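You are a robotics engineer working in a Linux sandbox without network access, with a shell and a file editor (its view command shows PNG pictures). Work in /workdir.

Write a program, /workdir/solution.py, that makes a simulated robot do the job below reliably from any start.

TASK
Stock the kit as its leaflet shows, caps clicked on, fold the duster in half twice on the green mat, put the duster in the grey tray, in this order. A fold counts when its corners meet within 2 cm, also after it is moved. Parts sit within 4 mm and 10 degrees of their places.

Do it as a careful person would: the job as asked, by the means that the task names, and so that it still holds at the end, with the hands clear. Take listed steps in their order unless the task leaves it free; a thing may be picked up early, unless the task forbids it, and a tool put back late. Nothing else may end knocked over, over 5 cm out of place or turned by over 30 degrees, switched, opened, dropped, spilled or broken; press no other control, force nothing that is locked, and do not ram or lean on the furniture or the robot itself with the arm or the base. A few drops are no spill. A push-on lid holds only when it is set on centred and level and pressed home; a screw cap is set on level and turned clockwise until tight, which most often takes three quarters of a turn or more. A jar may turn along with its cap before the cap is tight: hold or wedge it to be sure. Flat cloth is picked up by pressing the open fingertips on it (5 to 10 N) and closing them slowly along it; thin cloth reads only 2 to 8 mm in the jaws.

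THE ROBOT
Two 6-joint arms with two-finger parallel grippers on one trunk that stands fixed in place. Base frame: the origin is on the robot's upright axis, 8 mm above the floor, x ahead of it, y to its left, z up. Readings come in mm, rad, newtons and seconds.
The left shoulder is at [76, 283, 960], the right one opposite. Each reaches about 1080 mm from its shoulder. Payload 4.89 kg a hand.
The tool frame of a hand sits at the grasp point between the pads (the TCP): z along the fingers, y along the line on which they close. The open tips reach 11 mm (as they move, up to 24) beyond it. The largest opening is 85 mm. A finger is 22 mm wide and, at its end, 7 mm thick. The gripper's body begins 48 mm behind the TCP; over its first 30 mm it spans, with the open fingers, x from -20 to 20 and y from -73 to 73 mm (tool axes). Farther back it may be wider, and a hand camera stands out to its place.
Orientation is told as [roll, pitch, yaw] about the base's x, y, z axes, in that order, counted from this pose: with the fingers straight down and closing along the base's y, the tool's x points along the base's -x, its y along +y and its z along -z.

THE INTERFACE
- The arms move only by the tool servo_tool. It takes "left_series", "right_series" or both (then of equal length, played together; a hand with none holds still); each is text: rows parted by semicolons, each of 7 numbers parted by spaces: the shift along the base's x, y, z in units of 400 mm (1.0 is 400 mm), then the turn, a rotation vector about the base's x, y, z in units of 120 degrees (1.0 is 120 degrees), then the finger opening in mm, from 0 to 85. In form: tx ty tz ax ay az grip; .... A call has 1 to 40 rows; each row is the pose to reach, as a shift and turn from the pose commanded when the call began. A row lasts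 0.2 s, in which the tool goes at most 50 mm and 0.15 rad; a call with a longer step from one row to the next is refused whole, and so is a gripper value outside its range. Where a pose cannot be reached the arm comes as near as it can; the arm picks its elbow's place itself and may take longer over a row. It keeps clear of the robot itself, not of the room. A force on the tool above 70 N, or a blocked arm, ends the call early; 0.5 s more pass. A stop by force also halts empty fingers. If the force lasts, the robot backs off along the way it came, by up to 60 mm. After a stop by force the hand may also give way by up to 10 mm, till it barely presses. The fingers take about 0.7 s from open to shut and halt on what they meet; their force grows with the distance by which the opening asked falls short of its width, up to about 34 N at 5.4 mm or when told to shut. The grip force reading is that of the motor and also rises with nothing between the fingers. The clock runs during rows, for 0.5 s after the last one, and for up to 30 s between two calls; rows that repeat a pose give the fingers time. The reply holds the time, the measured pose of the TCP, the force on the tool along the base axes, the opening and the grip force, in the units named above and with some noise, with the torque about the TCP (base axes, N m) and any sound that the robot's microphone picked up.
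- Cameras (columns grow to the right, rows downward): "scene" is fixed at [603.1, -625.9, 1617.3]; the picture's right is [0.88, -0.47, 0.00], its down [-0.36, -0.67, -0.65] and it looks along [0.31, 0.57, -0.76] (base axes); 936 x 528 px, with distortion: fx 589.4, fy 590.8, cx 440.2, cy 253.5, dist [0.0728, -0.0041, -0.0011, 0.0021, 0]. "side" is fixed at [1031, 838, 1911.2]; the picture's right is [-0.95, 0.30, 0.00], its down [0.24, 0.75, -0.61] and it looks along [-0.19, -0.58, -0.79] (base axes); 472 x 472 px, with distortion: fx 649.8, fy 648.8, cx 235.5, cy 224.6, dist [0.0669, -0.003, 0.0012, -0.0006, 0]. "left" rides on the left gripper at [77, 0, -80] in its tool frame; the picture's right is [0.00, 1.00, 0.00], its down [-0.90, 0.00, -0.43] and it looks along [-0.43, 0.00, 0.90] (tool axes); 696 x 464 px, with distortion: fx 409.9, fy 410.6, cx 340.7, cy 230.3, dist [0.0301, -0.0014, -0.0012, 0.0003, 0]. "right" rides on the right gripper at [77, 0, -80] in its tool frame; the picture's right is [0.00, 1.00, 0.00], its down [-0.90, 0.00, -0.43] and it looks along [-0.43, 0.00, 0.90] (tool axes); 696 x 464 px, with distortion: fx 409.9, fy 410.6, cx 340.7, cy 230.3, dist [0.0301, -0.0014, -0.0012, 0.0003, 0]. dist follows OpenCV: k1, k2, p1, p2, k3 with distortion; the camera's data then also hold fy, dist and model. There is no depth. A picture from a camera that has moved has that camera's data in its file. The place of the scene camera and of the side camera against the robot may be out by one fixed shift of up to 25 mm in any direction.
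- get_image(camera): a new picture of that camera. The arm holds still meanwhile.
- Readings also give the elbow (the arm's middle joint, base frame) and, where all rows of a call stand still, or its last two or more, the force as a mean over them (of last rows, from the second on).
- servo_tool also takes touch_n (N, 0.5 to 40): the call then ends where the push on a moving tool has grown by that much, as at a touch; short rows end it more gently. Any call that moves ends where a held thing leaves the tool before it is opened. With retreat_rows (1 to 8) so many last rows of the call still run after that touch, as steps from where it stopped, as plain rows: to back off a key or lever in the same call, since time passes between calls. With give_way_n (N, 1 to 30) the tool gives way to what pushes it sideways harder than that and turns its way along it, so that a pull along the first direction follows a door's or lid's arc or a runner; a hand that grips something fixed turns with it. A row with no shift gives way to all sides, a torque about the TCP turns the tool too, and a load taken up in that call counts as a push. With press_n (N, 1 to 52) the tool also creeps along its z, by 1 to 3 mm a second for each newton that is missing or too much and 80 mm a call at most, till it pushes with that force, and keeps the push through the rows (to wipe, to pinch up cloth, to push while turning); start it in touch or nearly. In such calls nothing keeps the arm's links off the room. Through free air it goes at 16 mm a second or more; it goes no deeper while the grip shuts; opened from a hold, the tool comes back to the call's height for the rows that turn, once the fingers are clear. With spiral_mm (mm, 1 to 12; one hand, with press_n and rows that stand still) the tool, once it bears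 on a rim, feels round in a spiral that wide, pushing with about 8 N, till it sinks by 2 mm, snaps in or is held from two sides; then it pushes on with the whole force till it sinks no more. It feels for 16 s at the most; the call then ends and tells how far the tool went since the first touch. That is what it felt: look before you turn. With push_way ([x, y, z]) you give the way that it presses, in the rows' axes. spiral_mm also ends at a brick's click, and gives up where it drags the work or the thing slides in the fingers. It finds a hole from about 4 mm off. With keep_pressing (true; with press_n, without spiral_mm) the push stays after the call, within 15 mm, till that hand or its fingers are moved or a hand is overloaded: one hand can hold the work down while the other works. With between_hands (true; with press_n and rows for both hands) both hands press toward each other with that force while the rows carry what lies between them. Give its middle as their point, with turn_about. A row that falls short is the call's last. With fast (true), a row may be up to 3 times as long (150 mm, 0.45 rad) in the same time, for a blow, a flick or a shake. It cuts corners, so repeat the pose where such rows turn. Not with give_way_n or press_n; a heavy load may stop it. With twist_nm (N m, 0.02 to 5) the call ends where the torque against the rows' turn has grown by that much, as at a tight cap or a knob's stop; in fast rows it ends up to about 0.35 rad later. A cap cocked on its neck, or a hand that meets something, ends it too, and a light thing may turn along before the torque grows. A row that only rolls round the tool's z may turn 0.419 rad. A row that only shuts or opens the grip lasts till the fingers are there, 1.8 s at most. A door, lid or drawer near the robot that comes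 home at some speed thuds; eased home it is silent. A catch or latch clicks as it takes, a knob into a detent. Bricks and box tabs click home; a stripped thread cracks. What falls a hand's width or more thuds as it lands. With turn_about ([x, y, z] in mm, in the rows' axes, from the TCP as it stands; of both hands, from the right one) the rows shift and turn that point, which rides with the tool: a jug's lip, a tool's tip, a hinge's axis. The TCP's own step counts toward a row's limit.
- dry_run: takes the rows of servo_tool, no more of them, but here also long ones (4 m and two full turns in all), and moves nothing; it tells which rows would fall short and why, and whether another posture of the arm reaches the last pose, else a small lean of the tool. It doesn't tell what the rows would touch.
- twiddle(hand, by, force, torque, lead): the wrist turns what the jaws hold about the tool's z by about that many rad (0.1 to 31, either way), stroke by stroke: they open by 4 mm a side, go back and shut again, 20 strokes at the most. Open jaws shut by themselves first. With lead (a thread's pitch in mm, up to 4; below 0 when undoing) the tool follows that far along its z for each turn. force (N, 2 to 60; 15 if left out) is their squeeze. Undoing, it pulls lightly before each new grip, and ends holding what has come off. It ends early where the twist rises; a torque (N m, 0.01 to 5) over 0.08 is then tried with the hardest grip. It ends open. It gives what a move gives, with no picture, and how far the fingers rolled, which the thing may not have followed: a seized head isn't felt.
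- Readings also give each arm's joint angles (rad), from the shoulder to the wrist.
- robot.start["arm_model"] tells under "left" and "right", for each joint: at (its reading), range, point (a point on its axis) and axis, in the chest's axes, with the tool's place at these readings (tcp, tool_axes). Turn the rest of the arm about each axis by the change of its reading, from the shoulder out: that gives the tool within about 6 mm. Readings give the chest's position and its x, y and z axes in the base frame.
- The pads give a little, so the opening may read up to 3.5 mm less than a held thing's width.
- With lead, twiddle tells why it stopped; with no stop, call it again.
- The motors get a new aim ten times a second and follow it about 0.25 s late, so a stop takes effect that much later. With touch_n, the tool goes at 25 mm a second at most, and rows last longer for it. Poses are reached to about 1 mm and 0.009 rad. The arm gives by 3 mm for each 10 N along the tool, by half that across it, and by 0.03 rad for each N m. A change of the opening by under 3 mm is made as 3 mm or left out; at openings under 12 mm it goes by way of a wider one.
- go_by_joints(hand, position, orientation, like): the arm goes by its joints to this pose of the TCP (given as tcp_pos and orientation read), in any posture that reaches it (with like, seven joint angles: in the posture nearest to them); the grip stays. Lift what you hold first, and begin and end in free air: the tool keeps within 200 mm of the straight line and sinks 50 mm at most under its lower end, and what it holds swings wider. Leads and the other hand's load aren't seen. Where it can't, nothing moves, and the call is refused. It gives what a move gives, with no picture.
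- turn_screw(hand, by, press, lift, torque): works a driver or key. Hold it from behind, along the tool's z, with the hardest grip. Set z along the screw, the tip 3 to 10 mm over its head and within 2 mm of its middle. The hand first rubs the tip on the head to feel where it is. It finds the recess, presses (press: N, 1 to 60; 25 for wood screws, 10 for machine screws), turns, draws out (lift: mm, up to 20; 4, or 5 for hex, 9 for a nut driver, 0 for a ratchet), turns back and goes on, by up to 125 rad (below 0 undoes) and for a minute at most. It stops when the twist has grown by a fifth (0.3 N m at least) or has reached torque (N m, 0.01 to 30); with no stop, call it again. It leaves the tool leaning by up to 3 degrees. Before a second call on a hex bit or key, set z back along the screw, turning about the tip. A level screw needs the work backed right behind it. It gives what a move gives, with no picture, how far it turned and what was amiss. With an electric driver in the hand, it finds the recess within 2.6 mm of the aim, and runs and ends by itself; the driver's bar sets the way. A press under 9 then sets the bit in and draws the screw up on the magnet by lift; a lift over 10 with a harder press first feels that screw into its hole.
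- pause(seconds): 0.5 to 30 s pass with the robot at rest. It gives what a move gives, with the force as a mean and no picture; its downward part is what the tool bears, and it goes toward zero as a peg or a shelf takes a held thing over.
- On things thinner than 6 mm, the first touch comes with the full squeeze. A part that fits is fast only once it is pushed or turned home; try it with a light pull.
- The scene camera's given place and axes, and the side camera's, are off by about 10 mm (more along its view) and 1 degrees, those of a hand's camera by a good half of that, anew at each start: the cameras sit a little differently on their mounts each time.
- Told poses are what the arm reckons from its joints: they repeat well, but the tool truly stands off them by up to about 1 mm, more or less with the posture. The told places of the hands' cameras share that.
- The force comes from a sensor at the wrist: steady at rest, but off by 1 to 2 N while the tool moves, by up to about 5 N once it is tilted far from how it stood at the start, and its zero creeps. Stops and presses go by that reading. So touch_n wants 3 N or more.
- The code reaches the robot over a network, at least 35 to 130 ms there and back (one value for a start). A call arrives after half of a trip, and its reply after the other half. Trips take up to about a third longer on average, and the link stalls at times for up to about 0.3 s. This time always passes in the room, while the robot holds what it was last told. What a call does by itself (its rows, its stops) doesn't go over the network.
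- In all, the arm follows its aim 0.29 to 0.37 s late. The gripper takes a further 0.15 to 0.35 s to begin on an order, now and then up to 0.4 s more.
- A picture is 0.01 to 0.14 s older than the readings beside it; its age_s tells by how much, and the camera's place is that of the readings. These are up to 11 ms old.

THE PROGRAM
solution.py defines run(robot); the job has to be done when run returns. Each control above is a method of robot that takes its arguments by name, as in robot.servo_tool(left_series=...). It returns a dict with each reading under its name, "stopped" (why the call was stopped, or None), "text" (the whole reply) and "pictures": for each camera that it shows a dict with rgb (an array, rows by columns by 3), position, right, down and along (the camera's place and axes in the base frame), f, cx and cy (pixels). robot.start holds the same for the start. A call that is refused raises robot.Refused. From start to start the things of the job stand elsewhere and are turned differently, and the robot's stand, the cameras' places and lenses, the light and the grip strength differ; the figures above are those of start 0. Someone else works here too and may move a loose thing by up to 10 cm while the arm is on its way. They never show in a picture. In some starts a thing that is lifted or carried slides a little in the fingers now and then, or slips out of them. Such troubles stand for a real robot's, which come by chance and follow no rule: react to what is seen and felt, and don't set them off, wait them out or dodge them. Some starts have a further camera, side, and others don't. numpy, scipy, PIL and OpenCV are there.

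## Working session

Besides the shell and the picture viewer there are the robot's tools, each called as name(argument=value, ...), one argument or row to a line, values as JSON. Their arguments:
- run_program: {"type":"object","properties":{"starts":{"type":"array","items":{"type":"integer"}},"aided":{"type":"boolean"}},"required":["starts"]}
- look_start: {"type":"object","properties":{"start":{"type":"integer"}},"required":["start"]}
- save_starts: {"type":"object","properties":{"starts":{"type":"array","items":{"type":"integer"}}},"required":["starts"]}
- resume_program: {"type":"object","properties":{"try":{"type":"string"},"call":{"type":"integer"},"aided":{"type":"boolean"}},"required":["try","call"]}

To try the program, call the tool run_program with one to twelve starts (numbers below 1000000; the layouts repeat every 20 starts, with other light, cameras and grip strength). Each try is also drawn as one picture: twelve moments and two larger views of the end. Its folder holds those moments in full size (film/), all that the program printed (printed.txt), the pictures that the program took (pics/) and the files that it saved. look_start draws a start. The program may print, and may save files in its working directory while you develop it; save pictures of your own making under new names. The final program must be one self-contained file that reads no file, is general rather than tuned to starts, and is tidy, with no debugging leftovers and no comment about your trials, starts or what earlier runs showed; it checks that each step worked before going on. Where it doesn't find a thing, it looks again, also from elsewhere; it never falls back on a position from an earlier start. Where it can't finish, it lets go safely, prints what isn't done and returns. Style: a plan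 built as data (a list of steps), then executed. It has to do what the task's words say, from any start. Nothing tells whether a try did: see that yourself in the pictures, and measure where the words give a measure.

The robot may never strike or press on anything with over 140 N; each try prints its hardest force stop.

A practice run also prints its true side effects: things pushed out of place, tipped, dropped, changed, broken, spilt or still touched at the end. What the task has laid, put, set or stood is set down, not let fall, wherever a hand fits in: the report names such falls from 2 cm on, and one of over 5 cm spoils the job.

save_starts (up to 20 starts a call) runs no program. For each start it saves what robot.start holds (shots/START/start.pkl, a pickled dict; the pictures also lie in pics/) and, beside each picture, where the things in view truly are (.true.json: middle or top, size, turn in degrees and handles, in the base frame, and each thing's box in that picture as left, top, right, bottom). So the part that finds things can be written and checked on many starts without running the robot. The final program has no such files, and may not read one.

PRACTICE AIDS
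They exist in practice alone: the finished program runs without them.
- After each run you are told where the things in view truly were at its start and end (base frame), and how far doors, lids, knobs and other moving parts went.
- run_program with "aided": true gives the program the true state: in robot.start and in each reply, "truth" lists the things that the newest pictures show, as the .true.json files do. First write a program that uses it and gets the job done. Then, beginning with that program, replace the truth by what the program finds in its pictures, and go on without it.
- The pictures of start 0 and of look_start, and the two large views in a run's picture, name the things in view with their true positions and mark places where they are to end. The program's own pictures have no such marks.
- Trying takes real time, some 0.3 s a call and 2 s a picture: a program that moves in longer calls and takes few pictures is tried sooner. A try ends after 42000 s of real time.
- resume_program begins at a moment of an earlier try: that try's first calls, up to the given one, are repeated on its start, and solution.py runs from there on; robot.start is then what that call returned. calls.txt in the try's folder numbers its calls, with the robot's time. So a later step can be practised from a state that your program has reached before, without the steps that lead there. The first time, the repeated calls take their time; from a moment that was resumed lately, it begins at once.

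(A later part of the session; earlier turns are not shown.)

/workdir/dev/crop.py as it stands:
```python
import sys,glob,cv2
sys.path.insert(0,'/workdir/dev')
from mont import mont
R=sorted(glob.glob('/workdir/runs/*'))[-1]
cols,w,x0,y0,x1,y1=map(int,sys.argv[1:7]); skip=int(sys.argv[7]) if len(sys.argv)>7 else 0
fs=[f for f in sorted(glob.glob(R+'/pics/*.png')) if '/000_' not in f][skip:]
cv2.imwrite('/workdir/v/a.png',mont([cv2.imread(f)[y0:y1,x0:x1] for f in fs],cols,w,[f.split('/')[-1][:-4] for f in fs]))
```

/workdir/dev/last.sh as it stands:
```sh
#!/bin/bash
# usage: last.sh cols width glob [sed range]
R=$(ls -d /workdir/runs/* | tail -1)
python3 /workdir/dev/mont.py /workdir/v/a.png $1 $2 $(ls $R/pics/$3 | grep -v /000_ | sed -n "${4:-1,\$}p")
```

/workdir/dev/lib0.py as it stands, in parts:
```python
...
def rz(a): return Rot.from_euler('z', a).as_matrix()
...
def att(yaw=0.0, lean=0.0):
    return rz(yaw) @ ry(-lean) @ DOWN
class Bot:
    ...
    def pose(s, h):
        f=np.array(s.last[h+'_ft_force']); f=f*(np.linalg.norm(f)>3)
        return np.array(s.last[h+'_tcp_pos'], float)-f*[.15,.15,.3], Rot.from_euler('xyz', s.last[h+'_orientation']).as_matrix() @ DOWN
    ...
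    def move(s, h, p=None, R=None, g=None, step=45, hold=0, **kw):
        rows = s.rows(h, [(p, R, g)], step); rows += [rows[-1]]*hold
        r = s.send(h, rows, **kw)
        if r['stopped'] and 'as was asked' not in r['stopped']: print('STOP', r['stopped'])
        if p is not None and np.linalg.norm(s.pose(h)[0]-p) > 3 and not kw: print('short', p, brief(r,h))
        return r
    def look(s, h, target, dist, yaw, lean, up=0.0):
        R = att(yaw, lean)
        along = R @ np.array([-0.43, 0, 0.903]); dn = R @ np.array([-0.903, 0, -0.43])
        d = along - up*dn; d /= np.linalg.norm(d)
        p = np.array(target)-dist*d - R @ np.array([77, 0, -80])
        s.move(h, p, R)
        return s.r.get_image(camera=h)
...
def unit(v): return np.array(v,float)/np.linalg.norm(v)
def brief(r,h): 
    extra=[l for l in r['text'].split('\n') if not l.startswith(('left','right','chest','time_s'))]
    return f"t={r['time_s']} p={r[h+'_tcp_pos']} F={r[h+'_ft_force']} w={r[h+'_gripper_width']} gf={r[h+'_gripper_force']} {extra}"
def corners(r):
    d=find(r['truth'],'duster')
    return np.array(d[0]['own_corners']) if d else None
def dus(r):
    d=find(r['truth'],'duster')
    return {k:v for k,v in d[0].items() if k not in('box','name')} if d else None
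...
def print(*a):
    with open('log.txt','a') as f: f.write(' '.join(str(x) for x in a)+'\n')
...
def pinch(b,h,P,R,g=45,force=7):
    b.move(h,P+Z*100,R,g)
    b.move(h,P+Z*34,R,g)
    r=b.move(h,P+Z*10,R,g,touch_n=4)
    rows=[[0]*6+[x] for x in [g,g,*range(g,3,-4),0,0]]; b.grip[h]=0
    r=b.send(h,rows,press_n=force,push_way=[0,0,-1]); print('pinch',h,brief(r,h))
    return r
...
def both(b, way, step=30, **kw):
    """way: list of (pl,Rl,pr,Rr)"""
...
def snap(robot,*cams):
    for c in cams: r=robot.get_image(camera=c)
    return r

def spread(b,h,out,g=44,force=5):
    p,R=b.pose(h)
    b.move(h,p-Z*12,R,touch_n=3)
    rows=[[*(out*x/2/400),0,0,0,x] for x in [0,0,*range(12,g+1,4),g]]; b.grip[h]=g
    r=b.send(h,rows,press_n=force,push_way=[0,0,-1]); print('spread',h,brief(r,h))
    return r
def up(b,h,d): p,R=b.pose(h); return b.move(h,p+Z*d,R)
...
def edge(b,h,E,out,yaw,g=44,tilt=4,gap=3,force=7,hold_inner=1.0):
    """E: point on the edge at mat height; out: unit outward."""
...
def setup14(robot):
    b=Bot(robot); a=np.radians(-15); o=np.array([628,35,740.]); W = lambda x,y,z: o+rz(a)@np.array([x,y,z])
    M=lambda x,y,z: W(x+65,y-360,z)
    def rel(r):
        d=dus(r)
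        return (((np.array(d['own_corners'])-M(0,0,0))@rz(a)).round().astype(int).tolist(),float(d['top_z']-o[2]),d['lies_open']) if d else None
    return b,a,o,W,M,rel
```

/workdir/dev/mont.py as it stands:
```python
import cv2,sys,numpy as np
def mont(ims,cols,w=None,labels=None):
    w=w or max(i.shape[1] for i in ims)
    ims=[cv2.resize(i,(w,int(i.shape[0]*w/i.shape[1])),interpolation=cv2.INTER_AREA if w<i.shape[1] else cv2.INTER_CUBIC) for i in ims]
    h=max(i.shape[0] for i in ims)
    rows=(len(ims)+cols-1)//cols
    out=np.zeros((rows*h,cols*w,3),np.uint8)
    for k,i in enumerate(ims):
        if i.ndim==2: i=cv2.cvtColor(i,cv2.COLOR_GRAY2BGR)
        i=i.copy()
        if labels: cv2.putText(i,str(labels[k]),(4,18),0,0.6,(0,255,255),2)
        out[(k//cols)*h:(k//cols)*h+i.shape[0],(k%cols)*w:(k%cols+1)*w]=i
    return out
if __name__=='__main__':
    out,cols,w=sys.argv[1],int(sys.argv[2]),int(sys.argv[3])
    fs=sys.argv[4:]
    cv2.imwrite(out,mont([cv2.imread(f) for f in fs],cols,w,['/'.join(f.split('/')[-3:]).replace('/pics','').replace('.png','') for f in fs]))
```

View /workdir/v/a.png

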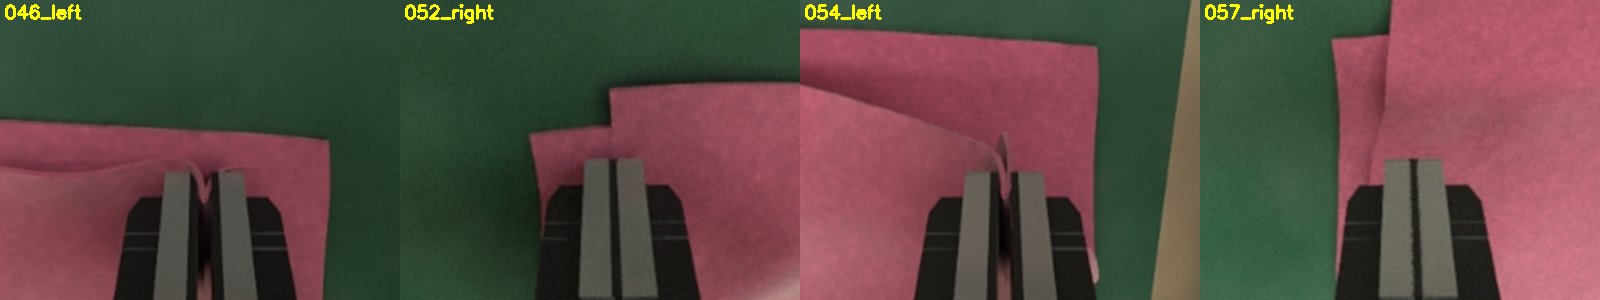

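```bash
cd /workdir; cat > dev/e3.py <<'E'
def run(robot):
    b,a,o,W,M,rel=setup14(robot)
    e=rz(a)[:,1]; u=rz(a)[:,0]
    snap(robot,'left')
    h=np.pi/2
    def T(P,R): return (P-R[:,2]*25,R)
    for name,ln,d in(('side',0,e),('side',0.2,e),('diag',0,unit(e-u)),('diag',0.2,unit(e-u)),('long',0,-u),('long',0.3,-u),('long',0.5,-u)):
        y=np.arctan2(-d[1],-d[0]); c=M(-90,110,100)
        both(b,[(*T(c+d*150,att(y,ln)),*T(c-d*150,att(y+np.pi)))],45)
        r=both(b,[(*T(c+d*50,att(y,ln)),*T(c-d*50,att(y+np.pi)))],5)
        tp=[b.pose(k)[0]+b.pose(k)[1][:,2]*25 for k in('left','right')]
        print(name,ln,np.linalg.norm(tp[0]-tp[1]))
        both(b,[(*T(c+d*150,att(y,ln)),*T(c-d*150,att(y+np.pi)))],45)
    b.move('right',M(120,100,120))
    pinch(b,'left',M(-170,185-28,0),att(a,0.07),40,8); snap(robot,'left')
    r=b.move('left',*T(M(-168,185-28,3),att(a,0.5)))
    snap(robot,'left')
    pinch(b,'right',M(-20,185-28,0),att(a+np.pi,0.0),40,8); snap(robot,'right')
    for h in('left','right'):
        r=up(b,h,50); print(rel(r),r[h+'_gripper_width']); snap(robot,h)
E
cat dev/lib0.py dev/e3.py > solution.py
```

```text
(no output)
```

resume_program(
  try="007_start14",
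  call=29,
  aided=true,
)

```text
start 14: the program ran to its end; ended at 136 s after 39 calls; force stops 0; side effects: kit cloth is still touched; picture: runs/010_start14/film.png
truly, at the start (base frame, mm): contact cleaner bottle middle [538.0, 260.0, 780.0], turned 92.0 degrees; screen cleaner bottle middle [615.0, 291.0, 780.0], turned -157.0 degrees; swab tube middle [932.0, 198.0, 780.0], turned -75.0 degrees; soft brush middle [700.0, 261.0, 798.0], turned -134.0 degrees; brass brush middle [744.0, 220.0, 798.0], turned -134.0 degrees; contact pen middle [787.0, 179.0, 795.0], turned -134.0 degrees; bottle cap middle [859.0, 192.0, 749.0], turned -73.0 degrees; bottle cap middle [627.0, 356.0, 749.0], turned -21.0 degrees; bottle cap middle [497.0, 128.0, 749.0], turned 77.0 degrees; pen cap middle [739.0, 336.0, 749.0], turned -98.0 degrees; duster middle [607.0, -305.0, 743.0], its own corners [[459.0, -125.0, 742.0], [419.0, -450.0, 742.0], [753.0, -479.0, 742.0], [788.0, -179.0, 742.0]], 96% lying open; green mat top [599.0, -330.0, 741.0], turned -105.0 degrees; grey tray top [628.0, 35.0, 744.0], turned -105.0 degrees; brush holder middle [744.0, 220.0, 754.0], turned -134.0 degrees; small microphone middle [754.0, 431.0, 755.0], turned -103.0 degrees; small microphone middle [646.0, 459.0, 755.0], turned -108.0 degrees
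truly, at the end (base frame, mm): contact cleaner bottle middle [538.0, 260.0, 780.0], turned 92.0 degrees; screen cleaner bottle middle [615.0, 291.0, 780.0], turned -157.0 degrees; swab tube middle [932.0, 198.0, 780.0], turned -75.0 degrees; soft brush middle [700.0, 261.0, 798.0], turned -134.0 degrees; brass brush middle [744.0, 220.0, 798.0], turned -134.0 degrees; contact pen middle [787.0, 179.0, 795.0], turned -134.0 degrees; bottle cap middle [859.0, 192.0, 749.0], turned -73.0 degrees; bottle cap middle [627.0, 356.0, 749.0], turned -21.0 degrees; bottle cap middle [497.0, 128.0, 749.0], turned 77.0 degrees; pen cap middle [739.0, 336.0, 749.0], turned -98.0 degrees; duster middle [515.0, -275.0, 753.0], its own corners [[478.0, -125.0, 785.0], [394.0, -404.0, 743.0], [398.0, -419.0, 742.0], [494.0, -102.0, 742.0]], 48% lying open; green mat top [599.0, -330.0, 741.0], turned -105.0 degrees; grey tray top [628.0, 35.0, 744.0], turned -105.0 degrees; cleaning kit middle [659.0, 27.0, 760.0], turned -105.0 degrees; brush holder middle [744.0, 220.0, 754.0], turned -134.0 degrees; cleaning kit leaflet middle [1023.0, -9.0, 873.0], turned -106.0 degrees
```

```bash
cd /workdir; R=$(ls -d runs/* | tail -1); grep -v "^short" $R/log.txt| cut -c1-250; grep "^short" $R/log.txt | tail -2; python3 dev/crop.py 5 360 200 190 480 400 1
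```

```text
side 0 101.29178061463864
side 0.2 101.04524888450078
diag 0 99.91018085430358
diag 0.2 99.70599115629346
long 0 195.2680187972549
long 0.3 102.56088414582803
long 0.5 100.68445275737231
pinch left t=121.8 p=[474.7, -134.7, 767.5] F=[-0.3, 0.0, 9.1] w=2.4 gf=13.0 ['stops so far: 1']
pinch right t=133.1 p=[619.9, -172.1, 767.5] F=[-0.8, 0.3, 8.5] w=1.9 gf=41.2 ['stops so far: 1']
([[-167, 168, 45], [-179, -128, 4], [-171, -141, 2], [-172, 183, 2]], 70.0, 0.49) 2.4
([[-168, 167, 45], [-177, -125, 3], [-170, -138, 2], [-159, 193, 2]], 71.0, 0.48) 1.9
short left [ 490.9 -187.1  865. ] t=90.8 p=[444.6, -174.4, 865.0] F=[-0.4, -0.3, 0.1] w=39.6 gf=0.0 ['stops so far: 1', 'stopped in row 13 (left hand): the arm was blocked (arm near the other arm); the commanded pose is now the measured one']
short right [ 587.4 -213.   865. ] t=90.8 p=[633.2, -224.8, 865.1] F=[-1.6, -0.8, -0.2] w=43.7 gf=0.1 ['stops so far: 1', 'stopped in row 13 (left hand): the arm was blocked (arm near the other arm); the commanded pose is now the measured one']
```

View /workdir/v/a.png

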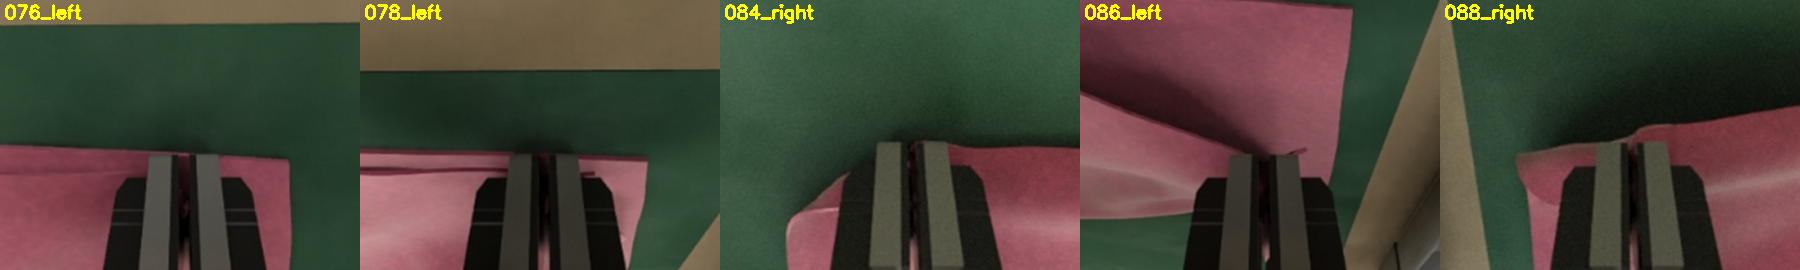

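```bash
cd /workdir; cat >> dev/lib0.py <<'E'
def tip(g): return 25.5-57.15*(1-np.sqrt(1-(g/114.3-0.087)**2))
BASE={'left':np.array([60,420,960.]),'right':np.array([60,-420,960.])}; SIDE={'left':1,'right':-1}
H=('left','right')
def stretch(h,p,R):
    w=p-242*R[:,2]-BASE[h]; az=np.arctan2(w[1],w[0])+SIDE[h]*np.arcsin(127/np.hypot(w[0],w[1]))
    n=np.array([-np.sin(az),np.cos(az),0]); j5=unit(np.cross(R[:,2],n))
    return np.linalg.norm(w-100*j5+SIDE[h]*127*n)
def fit(h,P,R,reach=25,lim=803):
    rad=unit((P-BASE[h])*[1,1,0])
    for l in np.arange(0,1.0,0.01):
        Q=Rot.from_rotvec(np.cross(rad,Z)*l).as_matrix()@R; p=P-Q[:,2]*reach
        if stretch(h,p,Q)<lim: break
    return p,Q
def pair(c,e,half,tilt=None):
    y=np.arctan2(-e[1],-e[0]); t=np.eye(3) if tilt is None else tilt
    return (*fit('left',c+e*half,t@att(y)),*fit('right',c-e*half,t@att(y+np.pi)))
def send2(b,rows,**kw):
    b.last=r=b.r.servo_tool(**{h+'_series':'; '.join(' '.join('%.6f'%v for v in x) for x in rows) for h in H},**kw)
    for h in H: b.grip[h]=rows[-1][6]
    return r
def edge2(b,c,e,half,out,g=44,tilt=4,gap=3,force=7):
    t=Rot.from_rotvec(np.cross(Z,out)*np.radians(tilt)).as_matrix(); P=c+out*(gap-g/2)
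    b.grip={h:g for h in H}
    both(b,[pair(P+Z*70,e,half,t)],45); both(b,[pair(P+Z*10,e,half,t)])
    for h in H:
        p,R=b.pose(h); b.move(h,p-Z*22,R,touch_n=4)
    rows=[[*(-out*(g-x)/2/400),0,0,0,x] for x in [g,g,*range(g,3,-4),0,0,0]]
    r=send2(b,rows,press_n=force,push_way=[0,0,-1])
    for h in H: print('edge',h,brief(r,h))
    return r
def stroke(b,h,P,out,yaw,g=64,force=5):
    b.move(h,*fit(h,P+Z*40,att(yaw)),0); b.move(h,*fit(h,P+Z*10,att(yaw)),0)
    r=spread(b,h,out,g,force); up(b,h,40); return r
E
cat > dev/e2.py <<'E'
def run(robot):
    b,a,o,W,M,rel=setup14(robot)
    C=corners(robot.start); C[:,2]=o[2]
    e=unit(C[0]-C[1]); u=np.cross(e,Z); yaw=np.arctan2(u[1],u[0]); g=40
    PL=C[0]-e*12+u*(g/2+8); PR=C[1]+e*12+u*(g/2+8)
    pinch(b,'left',PL,att(yaw-np.pi/2),g); pinch(b,'right',PR,att(yaw+np.pi/2),g)
    half=(330-24)/2; m0=(PL+PR)/2; e0=e
    u,e=rz(a+np.radians(45))[:,:2].T; c=M(-20,20,0)-u*82
    at=lambda x,z: pair(c+u*x+Z*z,e,half)
    r=both(b,[pair(m0+Z*70,e0,half),pair(M(-100,10,250),e0,half),pair(M(-100,10,315),e0,half),at(-8,315)]); print(rel(robot.pause(seconds=2)))
    r=both(b,[at(-8,290),at(22,270),at(156,141),at(125,110),at(65,45)],15); print(rel(r))
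    r=snap(robot,'left')
    C=corners(r); C[:,2]=o[2]; e=unit(C[3]-C[2]); u=np.cross(e,Z); c=(C[2]+C[3])/2
    r=both(b,[at(34,22),at(35,15),at(44,8)],8); print(rel(r))
    for h in H: r=spread(b,h,-u,44,5); print(rel(r))
    r=both(b,[at(30,100)]); print(rel(r),dus(r)['corners'])
    snap(robot,'side')
    # fold 2
    C=corners(r); C[:,2]=o[2]; K=np.array(dus(r)['corners']); K[:,2]=o[2]
    P1=C[3]; F1=K[np.argmin(np.linalg.norm(K-(P1+u*165),axis=1))]
    e0=unit(F1-P1); out=np.cross(Z,e0); half=np.linalg.norm(F1-P1)/2-15; m0=(P1+F1)/2
    edge2(b,m0,e0,half,out); snap(robot,'left','right')
    u,e=rz(a)[:,:2].T; c=M(-25,105,0)
    r=both(b,[pair(m0+Z*60,e0,half),pair(m0-out*100+Z*315,e0,half),at(8,315)]); print(rel(robot.pause(seconds=2)))
    snap(robot,'side')
    r=both(b,[at(8,292),at(-22,272),at(-158,141),at(-125,110),at(-65,45)],15); print(rel(r))
    r=snap(robot,'left','right')
    C=corners(r); C[:,2]=o[2]; c=(C[1]+C[2])/2+e*(half+15)
    r=both(b,[at(-42,15),at(-42,7)],8); print(rel(r))
    snap(robot,'right')
    b.grip={h:25 for h in H}; both(b,[at(-36,7),at(-36,7),at(-36,60)]); r=snap(robot,'left','right'); print(rel(r))
    for k in range(2):
        for h in H: r=stroke(b,h,c-u*58+e*half*SIDE[h],u,a-SIDE[h]*np.pi/2); print(rel(r))
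        snap(robot,'left','right')
E
cat dev/lib0.py dev/e2.py > solution.py
```

```text
(no output)
```

run_program(
  starts=[14],
  aided=true,
)

```text
start 14: the program ran to its end; ended at 123 s after 61 calls; force stops 0; side effects: none; picture: runs/011_start14/film.png
truly, at the start (base frame, mm): contact cleaner bottle middle [538.0, 260.0, 780.0], turned 92.0 degrees; screen cleaner bottle middle [615.0, 291.0, 780.0], turned -157.0 degrees; swab tube middle [932.0, 198.0, 780.0], turned -75.0 degrees; soft brush middle [700.0, 261.0, 798.0], turned -134.0 degrees; brass brush middle [744.0, 220.0, 798.0], turned -134.0 degrees; contact pen middle [787.0, 179.0, 795.0], turned -134.0 degrees; bottle cap middle [859.0, 192.0, 749.0], turned -73.0 degrees; bottle cap middle [627.0, 356.0, 749.0], turned -21.0 degrees; bottle cap middle [497.0, 128.0, 749.0], turned 77.0 degrees; pen cap middle [739.0, 336.0, 749.0], turned -98.0 degrees; duster middle [607.0, -305.0, 743.0], its own corners [[459.0, -125.0, 742.0], [419.0, -450.0, 742.0], [753.0, -479.0, 742.0], [788.0, -179.0, 742.0]], 96% lying open; green mat top [599.0, -330.0, 741.0], turned -105.0 degrees; grey tray top [628.0, 35.0, 744.0], turned -105.0 degrees; brush holder middle [744.0, 220.0, 754.0], turned -134.0 degrees; small microphone middle [754.0, 431.0, 755.0], turned -103.0 degrees; small microphone middle [646.0, 459.0, 755.0], turned -108.0 degrees
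truly, at the end (base frame, mm): contact cleaner bottle middle [538.0, 260.0, 780.0], turned 92.0 degrees; screen cleaner bottle middle [615.0, 291.0, 780.0], turned -157.0 degrees; swab tube middle [932.0, 198.0, 780.0], turned -75.0 degrees; soft brush middle [700.0, 261.0, 798.0], turned -134.0 degrees; brass brush middle [744.0, 220.0, 798.0], turned -134.0 degrees; contact pen middle [787.0, 179.0, 795.0], turned -134.0 degrees; bottle cap middle [859.0, 192.0, 749.0], turned -73.0 degrees; bottle cap middle [627.0, 356.0, 749.0], turned -21.0 degrees; bottle cap middle [497.0, 128.0, 749.0], turned 77.0 degrees; pen cap middle [739.0, 336.0, 749.0], turned -98.0 degrees; duster middle [567.0, -222.0, 753.0], its own corners [[608.0, -315.0, 747.0], [602.0, -329.0, 743.0], [593.0, -300.0, 742.0], [600.0, -313.0, 752.0]], 22% lying open; green mat top [599.0, -330.0, 741.0], turned -105.0 degrees; grey tray top [628.0, 35.0, 744.0], turned -105.0 degrees; cleaning kit middle [659.0, 27.0, 760.0], turned -105.0 degrees; brush holder middle [744.0, 220.0, 754.0], turned -134.0 degrees; cleaning kit leaflet middle [1023.0, -9.0, 873.0], turned -106.0 degrees
```

```bash
cd /workdir; R=$(ls -d runs/* | tail -1); cut -c1-200 $R/log.txt; dev/last.sh 5 400 '*[tf]t.png'; python3 dev/mont.py v/a.png 4 460 $(ls $R/pics/*t.png | grep -v /000)
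```

```text
pinch left t=16.3 p=[486.3, -140.6, 766.8] F=[-0.7, -0.2, 8.5] w=2.4 gf=20.5 []
pinch right t=31.6 p=[448.5, -441.1, 766.7] F=[-16.8, 5.6, 57.2] w=2.4 gf=42.0 []
short right [ 582.  -482.6 1080. ] t=35.9 p=[579.8, -482.3, 1096.5] F=[-2.1, -0.7, -0.3] w=2.4 gf=41.9 []
([[-205, 67, 302], [30, -163, 317], [35, -171, 39], [-191, 61, 22]], 343.0, 0.11)
([[-154, 118, 34], [82, -112, 30], [36, -156, 2], [-197, 70, 2]], 57.0, 0.52)
([[-177, 94, 3], [59, -136, 3], [36, -156, 2], [-197, 70, 2]], 28.0, 0.5)
spread left t=51.7 p=[449.2, -207.1, 765.5] F=[0.0, 1.0, 4.4] w=44.9 gf=0.9 []
([[-200, 70, 2], [59, -136, 3], [36, -156, 2], [-198, 69, 1]], 28.0, 0.5)
spread right t=56.0 p=[606.2, -470.2, 765.6] F=[0.2, 1.3, 3.9] w=44.4 gf=1.4 []
([[-200, 70, 3], [39, -157, 3], [36, -156, 2], [-198, 69, 2]], 19.0, 0.5)
([[-200, 71, 4], [38, -157, 3], [36, -156, 2], [-198, 69, 2]], 19.0, 0.5) [[423.0, -209.0, 744.0], [592.0, -490.0, 742.0], [735.0, -411.0, 747.0], [561.0, -121.0, 742.0]]
edge left t=69.1 p=[569.1, -161.5, 766.7] F=[-2.5, 4.1, 5.8] w=6.0 gf=22.5 []
edge right t=69.1 p=[458.6, -236.1, 767.4] F=[-1.8, 0.7, 2.1] w=3.1 gf=42.2 []
([[-18, 25, 315], [-16, 2, 20], [-14, 31, 2], [-17, 24, 313]], 336.0, 0.05)
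([[-91, 25, 46], [-1, 1, 2], [-12, 28, 2], [-90, 25, 44]], 68.0, 0.24)
([[-47, 16, 13], [1, 1, 2], [-12, 28, 2], [-46, 16, 11]], 42.0, 0.2)
([[-48, 17, 20], [4, 1, 2], [-12, 28, 2], [-47, 15, 18]], 42.0, 0.21)
spread left t=95.7 p=[607.8, -163.1, 761.7] F=[-1.6, 1.1, 3.5] w=64.8 gf=0.9 []
([[-53, 24, 24], [4, 1, 2], [-12, 27, 2], [-47, 26, 23]], 36.0, 0.21)
spread right t=104.5 p=[573.8, -292.2, 763.1] F=[-1.8, 0.1, 3.8] w=64.8 gf=1.7 []
([[4, 21, 3], [4, 2, 3], [-12, 27, 2], [-18, 22, 16]], 35.0, 0.21)
spread left t=113.5 p=[608.4, -162.7, 762.3] F=[-1.4, 0.6, 2.9] w=64.3 gf=0.4 []
([[1, 16, 8], [4, 2, 2], [-12, 27, 2], [-16, 18, 16]], 53.0, 0.21)
spread right t=122.2 p=[573.9, -292.2, 763.3] F=[-2.8, 0.6, 3.2] w=64.8 gf=0.3 []
([[7, 18, 2], [5, 2, 3], [-12, 27, 1], [2, 19, 4]], 40.0, 0.22)
```

View /workdir/v/a.png

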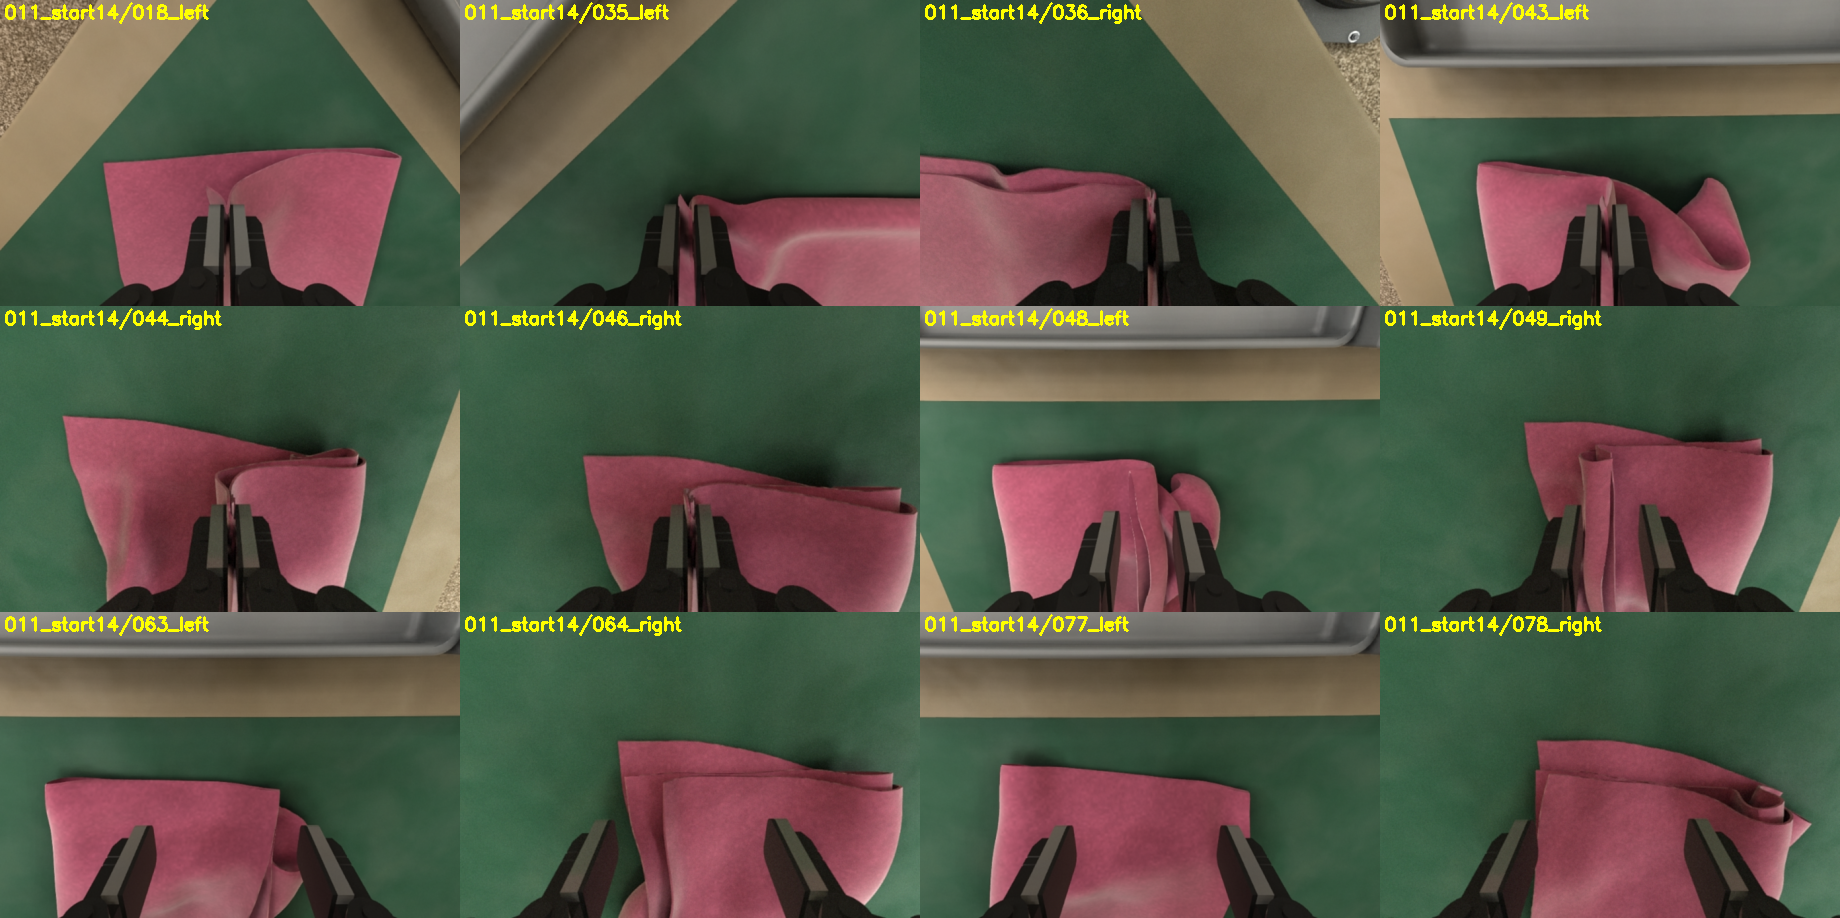

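```bash
cd /workdir; R=$(ls -d runs/* | tail -1); ls $R/film $R/pics/*side.png | xargs; python3 - <<E
import cv2,glob,sys
sys.path.insert(0,'dev')
from mont import mont
fs=sorted(glob.glob('$R/pics/*side.png'))[1:]
ims=[cv2.imread(f)[40:260,20:260] for f in fs]
f=cv2.imread('$R/film.png'); print(f.shape)
ims.append(f[f.shape[0]*55//100:,:f.shape[1]//2]); ims.append(f[f.shape[0]*55//100:,f.shape[1]//2:])
cv2.imwrite('v/a.png',mont(ims,4,480))
E
```

```text
runs/011_start14/pics/000_side.png runs/011_start14/pics/027_side.png runs/011_start14/pics/040_side.png runs/011_start14/film: 00_0s.png 01_16s.png 02_22s.png 03_38s.png 04_52s.png 05_58s.png 06_69s.png 07_76s.png 08_89s.png 09_104s.png 10_113s.png 11_123s.png
(1000, 1280, 3)
```

View /workdir/v/a.png

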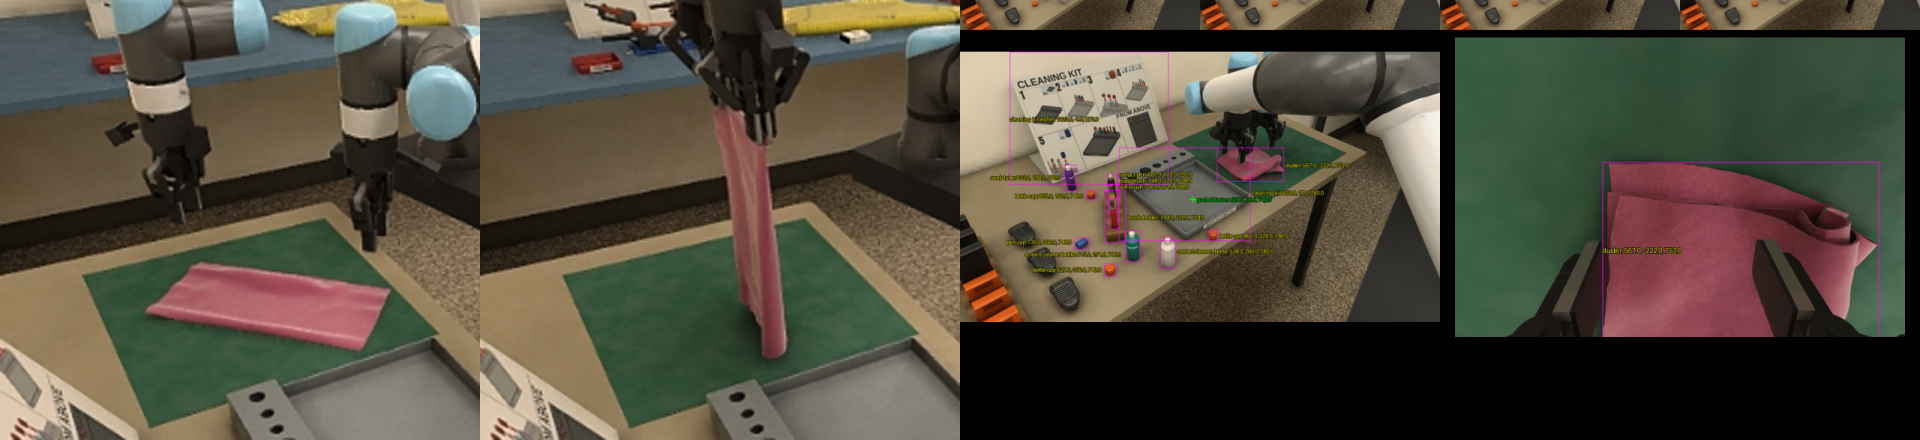

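```bash
cd /workdir; cat > dev/e3.py <<'E'
def run(robot):
    b,a,o,W,M,rel=setup14(robot)
    e=rz(a)[:,1]; u=rz(a)[:,0]
    snap(robot,'left')
    xl,xr=-174+15,-9-15
    b.move('right',M(100,-60,150),att(a+np.pi))
    edge(b,'left',M(xl,185,0),e,a,44,4,3,7,1.0)
    RL=att(a,0.38); RR=att(a+np.pi)
    b.move('left',*fit('left',M(xl,144,8),RL))
    b.move('right',M(xr,165,110),RR); r=snap(robot,'right'); print(rel(r),((np.array(dus(r)['corners'])-M(0,0,0))@rz(a)).round().tolist())
    K=(np.array(dus(r)['corners'])-M(0,0,0))@rz(a); F=K[np.argmax(K[:,0]+K[:,1])]
    edge(b,'right',M(F[0]-15,F[1],0),e,a+np.pi,44,4,3,7,1.0); snap(robot,'right')
    at=lambda y,z,dx=0: (*fit('left',M(xl+dx,y,z),RL),*fit('right',M(xr+dx,y,z),RR))
    r=both(b,[at(145,30),at(170,50),at(215,50)],15); print(rel(r),r['left_gripper_width'],r['right_gripper_width'])
    yE=rel(r)[0][2][1]; yS=yE+167
    r=both(b,[at(yS,122),at(yS-45,90),at(yS-85,50)],12); print(rel(r))
    r=snap(robot,'left','right')
    C=np.array(rel(r)[0]); yE=C[1:3,1].mean(); dx=C[2,0]+174
    r=both(b,[at(yE+50,18,dx),at(yE+50,9,dx)],8); print(rel(r))
    b.grip={h:25 for h in H}; both(b,[at(yE+44,9,dx),at(yE+44,9,dx),at(yE+44,80,dx)]); r=snap(robot,'left','right'); print(rel(r))
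    b.move('left',M(-200,300,200),att(a))
    for x in (xr,xl,xl):
        r=stroke(b,'right',M(x+dx,yE+62,0),-e,a,66); print(rel(r)); snap(robot,'right')
    r=b.look('right',M(-90,30,0),300,a,-0.3,0.15); print(rel(r),((np.array(dus(r)['corners'])-M(0,0,0))@rz(a)).round().tolist())
E
cat dev/lib0.py dev/e3.py > solution.py
```

```text
(no output)
```

resume_program(
  try="007_start14",
  call=29,
  aided=true,
)

```text
start 14: the program ran to its end; ended at 113 s after 43 calls; force stops 0; side effects: none; picture: runs/012_start14/film.png
truly, at the start (base frame, mm): contact cleaner bottle middle [538.0, 260.0, 780.0], turned 92.0 degrees; screen cleaner bottle middle [615.0, 291.0, 780.0], turned -157.0 degrees; swab tube middle [932.0, 198.0, 780.0], turned -75.0 degrees; soft brush middle [700.0, 261.0, 798.0], turned -134.0 degrees; brass brush middle [744.0, 220.0, 798.0], turned -134.0 degrees; contact pen middle [787.0, 179.0, 795.0], turned -134.0 degrees; bottle cap middle [859.0, 192.0, 749.0], turned -73.0 degrees; bottle cap middle [627.0, 356.0, 749.0], turned -21.0 degrees; bottle cap middle [497.0, 128.0, 749.0], turned 77.0 degrees; pen cap middle [739.0, 336.0, 749.0], turned -98.0 degrees; duster middle [607.0, -305.0, 743.0], its own corners [[459.0, -125.0, 742.0], [419.0, -450.0, 742.0], [753.0, -479.0, 742.0], [788.0, -179.0, 742.0]], 96% lying open; green mat top [599.0, -330.0, 741.0], turned -105.0 degrees; grey tray top [628.0, 35.0, 744.0], turned -105.0 degrees; brush holder middle [744.0, 220.0, 754.0], turned -134.0 degrees; small microphone middle [754.0, 431.0, 755.0], turned -103.0 degrees; small microphone middle [646.0, 459.0, 755.0], turned -108.0 degrees
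truly, at the end (base frame, mm): contact cleaner bottle middle [538.0, 260.0, 780.0], turned 92.0 degrees; screen cleaner bottle middle [615.0, 291.0, 780.0], turned -157.0 degrees; swab tube middle [932.0, 198.0, 780.0], turned -75.0 degrees; soft brush middle [700.0, 261.0, 798.0], turned -134.0 degrees; brass brush middle [744.0, 220.0, 798.0], turned -134.0 degrees; contact pen middle [787.0, 179.0, 795.0], turned -134.0 degrees; bottle cap middle [859.0, 192.0, 749.0], turned -73.0 degrees; bottle cap middle [627.0, 356.0, 749.0], turned -21.0 degrees; bottle cap middle [497.0, 128.0, 749.0], turned 77.0 degrees; pen cap middle [739.0, 336.0, 749.0], turned -98.0 degrees; duster middle [498.0, -296.0, 746.0], its own corners [[414.0, -337.0, 768.0], [395.0, -347.0, 743.0], [402.0, -362.0, 742.0], [412.0, -318.0, 764.0]], 26% lying open; green mat top [599.0, -330.0, 741.0], turned -105.0 degrees; grey tray top [628.0, 35.0, 744.0], turned -105.0 degrees; cleaning kit middle [659.0, 27.0, 760.0], turned -105.0 degrees; brush holder middle [744.0, 220.0, 754.0], turned -134.0 degrees
```

```bash
cd /workdir; R=$(ls -d runs/* | tail -1); cat $R/log.txt| cut -c1-250; python3 dev/crop.py 5 380 0 0 696 464 1
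```

```text
edge left t=64.2 p=[483.0, -146.9, 767.2] F=[0.0, 6.5, 10.1] w=3.1 gf=42.2 []
([[-173, 145, 14], [-171, -145, 3], [-174, -142, 2], [-174, 144, 5]], 39.0, 0.47) [[-179.0, 144.0, 16.0], [-174.0, -142.0, 2.0], [-12.0, -148.0, 8.0], [-24.0, 189.0, 2.0]]
edge right t=74.8 p=[599.8, -173.0, 767.0] F=[-0.3, 4.0, 7.1] w=8.4 gf=29.4 []
([[-172, 217, 54], [-189, -69, 3], [-181, -82, 2], [-172, 215, 45]], 77.0, 0.45) 3.1 8.4
([[-172, 0, 55], [-189, -69, 3], [-181, -82, 2], [-172, 0, 46]], 77.0, 0.28)
([[-180, -24, 14], [-189, -69, 4], [-181, -82, 2], [-181, -24, 5]], 36.0, 0.26)
([[-175, -55, 28], [-191, -69, 3], [-181, -82, 2], [-182, -37, 24]], 28.0, 0.26)
short [ 564.2 -334.6  805. ] t=91.2 p=[560.5, -349.5, 844.1] F=[-0.9, 0.1, -0.1] w=0.0 gf=30.4 []
short [ 564.2 -334.6  775. ] t=92.1 p=[560.9, -348.1, 844.0] F=[-0.4, 0.0, -0.4] w=0.0 gf=29.8 []
spread right t=95.5 p=[558.9, -352.9, 826.9] F=[-0.8, -0.5, 0.7] w=16.1 gf=0.1 []
([[-175, -55, 28], [-191, -69, 3], [-181, -82, 2], [-182, -37, 24]], 28.0, 0.26)
short [ 433.8 -299.6  805. ] t=98.8 p=[559.1, -352.8, 867.1] F=[-1.1, -0.2, -0.8] w=0.0 gf=27.6 []
short [ 433.8 -299.6  775. ] t=99.7 p=[558.5, -351.9, 865.9] F=[-1.4, -0.2, -0.1] w=0.0 gf=28.1 []
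spread right t=103.1 p=[557.2, -356.4, 848.4] F=[-1.0, 0.2, 0.8] w=16.1 gf=0.1 []
([[-175, -55, 28], [-191, -69, 3], [-181, -82, 2], [-182, -37, 24]], 28.0, 0.26)
short [ 433.8 -299.6  805. ] t=106.4 p=[557.3, -357.1, 888.4] F=[0.2, -0.2, -1.0] w=0.0 gf=30.0 []
short [ 433.8 -299.6  775. ] t=107.3 p=[556.8, -355.8, 888.2] F=[-0.9, -0.2, -0.3] w=0.0 gf=30.1 []
spread right t=110.0 p=[555.2, -360.0, 871.1] F=[-1.7, 0.5, 0.3] w=16.1 gf=0.0 []
([[-175, -55, 28], [-191, -69, 3], [-181, -82, 2], [-182, -37, 24]], 28.0, 0.26)
short [ 568.  -290.6  940.8] t=112.7 p=[555.2, -360.2, 911.1] F=[-1.2, -0.6, -0.5] w=65.5 gf=0.0 []
([[-175, -55, 28], [-191, -69, 3], [-181, -82, 2], [-182, -37, 24]], 28.0, 0.26) [[-181.0, -82.0, 2.0], [-30.0, -86.0, 4.0], [-18.0, 86.0, 14.0], [-184.0, 93.0, 14.0]]
```

View /workdir/v/a.png

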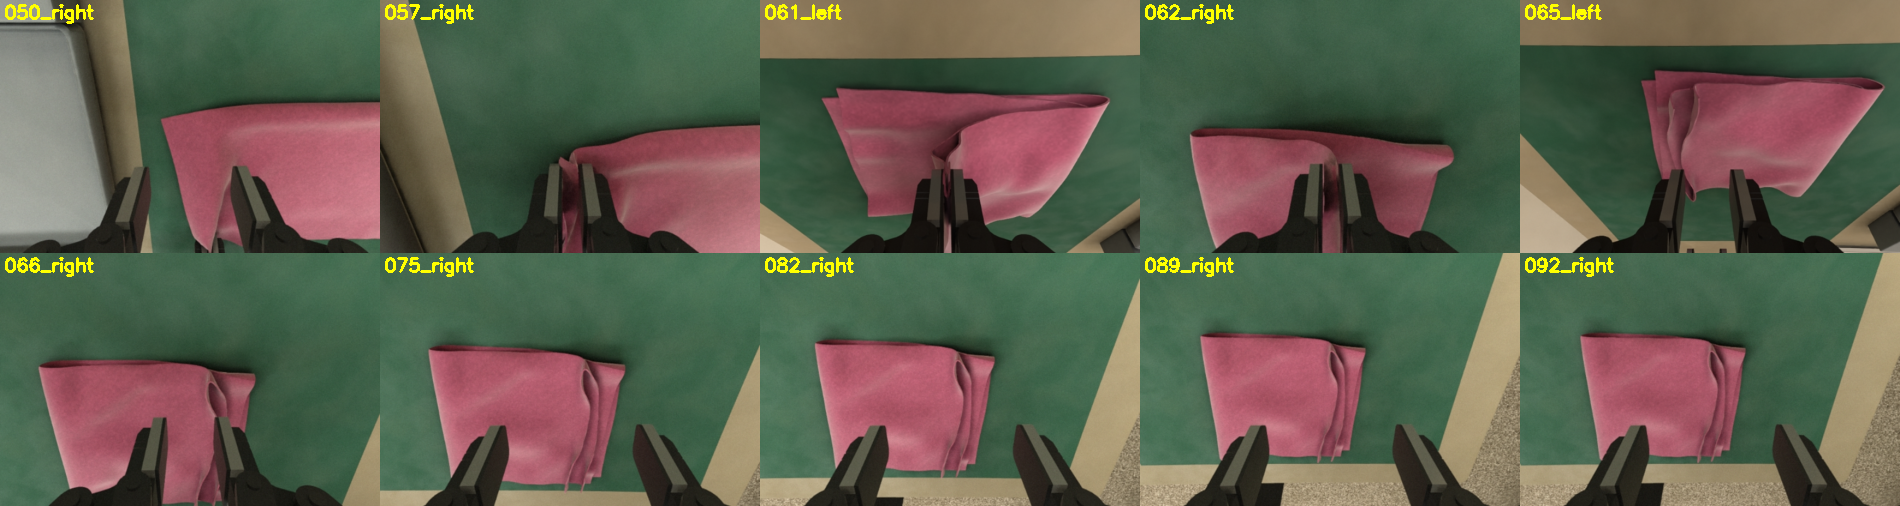

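```bash
cd /workdir; cat > dev/e3.py <<'E'
def run(robot):
    b,a,o,W,M,rel=setup14(robot)
    e=rz(a)[:,1]; u=rz(a)[:,0]
    outl=lambda r:(np.array(dus(r)['corners'])-M(0,0,0))@rz(a)
    snap(robot,'left')
    xl,xr=-174+15,-9-15
    b.move('right',M(100,-60,150),att(a+np.pi))
    edge(b,'left',M(xl,185,0),e,a,44,4,3,7,1.0)
    RL=att(a,0.38); RR=att(a+np.pi)
    b.move('left',*fit('left',M(xl,144,8),RL))
    r=b.move('right',M(xr,165,110),RR)
    K=outl(r); F=K[np.argmax(K[:,0]+K[:,1])]
    edge(b,'right',M(F[0]-13,F[1],0),e,a+np.pi,44,4,3,7,1.0)
    at=lambda y,z,dx=0: (*fit('left',M(xl+dx,y,z),RL),*fit('right',M(xr+dx,y,z),RR))
    r=both(b,[at(138,30),at(90,80),at(20,120)],12); print(rel(r),r['left_gripper_width'],r['right_gripper_width'])
    yS=20
    r=both(b,[at(yS-45,90),at(yS-80,50)],12); print(rel(r))
    r=snap(robot,'left','right')
    C=np.array(rel(r)[0]); yE=C[1:3,1].mean(); dx=C[2,0]+174
    r=both(b,[at(yE+50,18,dx),at(yE+50,9,dx)],8); print(rel(r))
    b.grip={h:25 for h in H}; both(b,[at(yE+44,9,dx),at(yE+44,9,dx),at(yE+44,80,dx)]); r=snap(robot,'left','right'); print(rel(r))
    b.move('left',M(-200,300,200),att(a))
    for x in (xr,xl,xl):
        r=stroke(b,'right',M(x+dx,yE+62,0),-e,a+np.pi,66); print(rel(r)); snap(robot,'right')
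    r=b.move('right',M(-90,-60,150),RR); print(outl(r).round().tolist());snap(robot,'right')
    K=outl(r); F=K[np.argmax(K[:,0]+K[:,1])]; P=K[np.argmax(-K[:,0]+K[:,1])]
    b.move('right',M(50,-60,150),RR)
    edge(b,'left',M(xl+10,P[1],0),e,a,44,6,5,7,1.0)
    r=b.move('left',*fit('left',M(xl+10,P[1]-39,8),RL)); print(rel(r)); snap(robot,'left')
    r=edge(b,'right',M(xr-10,F[1],0),e,a+np.pi,44,6,5,7,1.0); print(rel(r)); snap(robot,'right')
    xl+=10; xr-=10; y=P[1]-39
    r=both(b,[at(y-5,30),at(y-50,90),at(y-60,160)],12); print(rel(r),r['left_gripper_width'],r['right_gripper_width']); snap(robot,'side')
    r=both(b,[at(270,170,20),at(270,140,20)],20); print(rel(robot.pause(seconds=1)))
    r=both(b,[at(280,128,20),at(310,110,20),at(370,55,20),at(402,14,20)],10); print(rel(r)); snap(robot,'left')
    b.grip={h:30 for h in H}; both(b,[at(410,14,20)]*3+[at(410,120,20)]); r=snap(robot,'left','right'); print(rel(r),outl(r).round().tolist())
E
cat dev/lib0.py dev/e3.py > solution.py
```

```text
(no output)
```

resume_program(
  try="007_start14",
  call=29,
  aided=true,
)

```text
start 14: the program ran to its end; ended at 147 s after 62 calls; force stops 0; side effects: none; picture: runs/013_start14/film.png
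truly, at the start (base frame, mm): contact cleaner bottle middle [538.0, 260.0, 780.0], turned 92.0 degrees; screen cleaner bottle middle [615.0, 291.0, 780.0], turned -157.0 degrees; swab tube middle [932.0, 198.0, 780.0], turned -75.0 degrees; soft brush middle [700.0, 261.0, 798.0], turned -134.0 degrees; brass brush middle [744.0, 220.0, 798.0], turned -134.0 degrees; contact pen middle [787.0, 179.0, 795.0], turned -134.0 degrees; bottle cap middle [859.0, 192.0, 749.0], turned -73.0 degrees; bottle cap middle [627.0, 356.0, 749.0], turned -21.0 degrees; bottle cap middle [497.0, 128.0, 749.0], turned 77.0 degrees; pen cap middle [739.0, 336.0, 749.0], turned -98.0 degrees; duster middle [607.0, -305.0, 743.0], its own corners [[459.0, -125.0, 742.0], [419.0, -450.0, 742.0], [753.0, -479.0, 742.0], [788.0, -179.0, 742.0]], 96% lying open; green mat top [599.0, -330.0, 741.0], turned -105.0 degrees; grey tray top [628.0, 35.0, 744.0], turned -105.0 degrees; brush holder middle [744.0, 220.0, 754.0], turned -134.0 degrees; small microphone middle [754.0, 431.0, 755.0], turned -103.0 degrees; small microphone middle [646.0, 459.0, 755.0], turned -108.0 degrees
truly, at the end (base frame, mm): contact cleaner bottle middle [538.0, 260.0, 780.0], turned 92.0 degrees; screen cleaner bottle middle [615.0, 291.0, 780.0], turned -157.0 degrees; swab tube middle [932.0, 198.0, 780.0], turned -75.0 degrees; soft brush middle [700.0, 261.0, 798.0], turned -134.0 degrees; brass brush middle [744.0, 220.0, 798.0], turned -134.0 degrees; contact pen middle [787.0, 179.0, 795.0], turned -134.0 degrees; bottle cap middle [859.0, 192.0, 749.0], turned -73.0 degrees; bottle cap middle [627.0, 356.0, 749.0], turned -21.0 degrees; bottle cap middle [497.0, 128.0, 749.0], turned 77.0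 degrees; pen cap middle [739.0, 336.0, 749.0], turned -98.0 degrees; duster middle [611.0, 24.0, 749.0], its own corners [[527.0, -24.0, 768.0], [511.0, -45.0, 748.0], [516.0, -54.0, 745.0], [523.0, 7.0, 766.0]], 27% lying open; green mat top [599.0, -330.0, 741.0], turned -105.0 degrees; grey tray top [628.0, 35.0, 744.0], turned -105.0 degrees; cleaning kit middle [659.0, 27.0, 760.0], turned -105.0 degrees; brush holder middle [744.0, 220.0, 754.0], turned -134.0 degrees; cleaning kit leaflet middle [1023.0, -9.0, 873.0], turned -106.0 degrees
```

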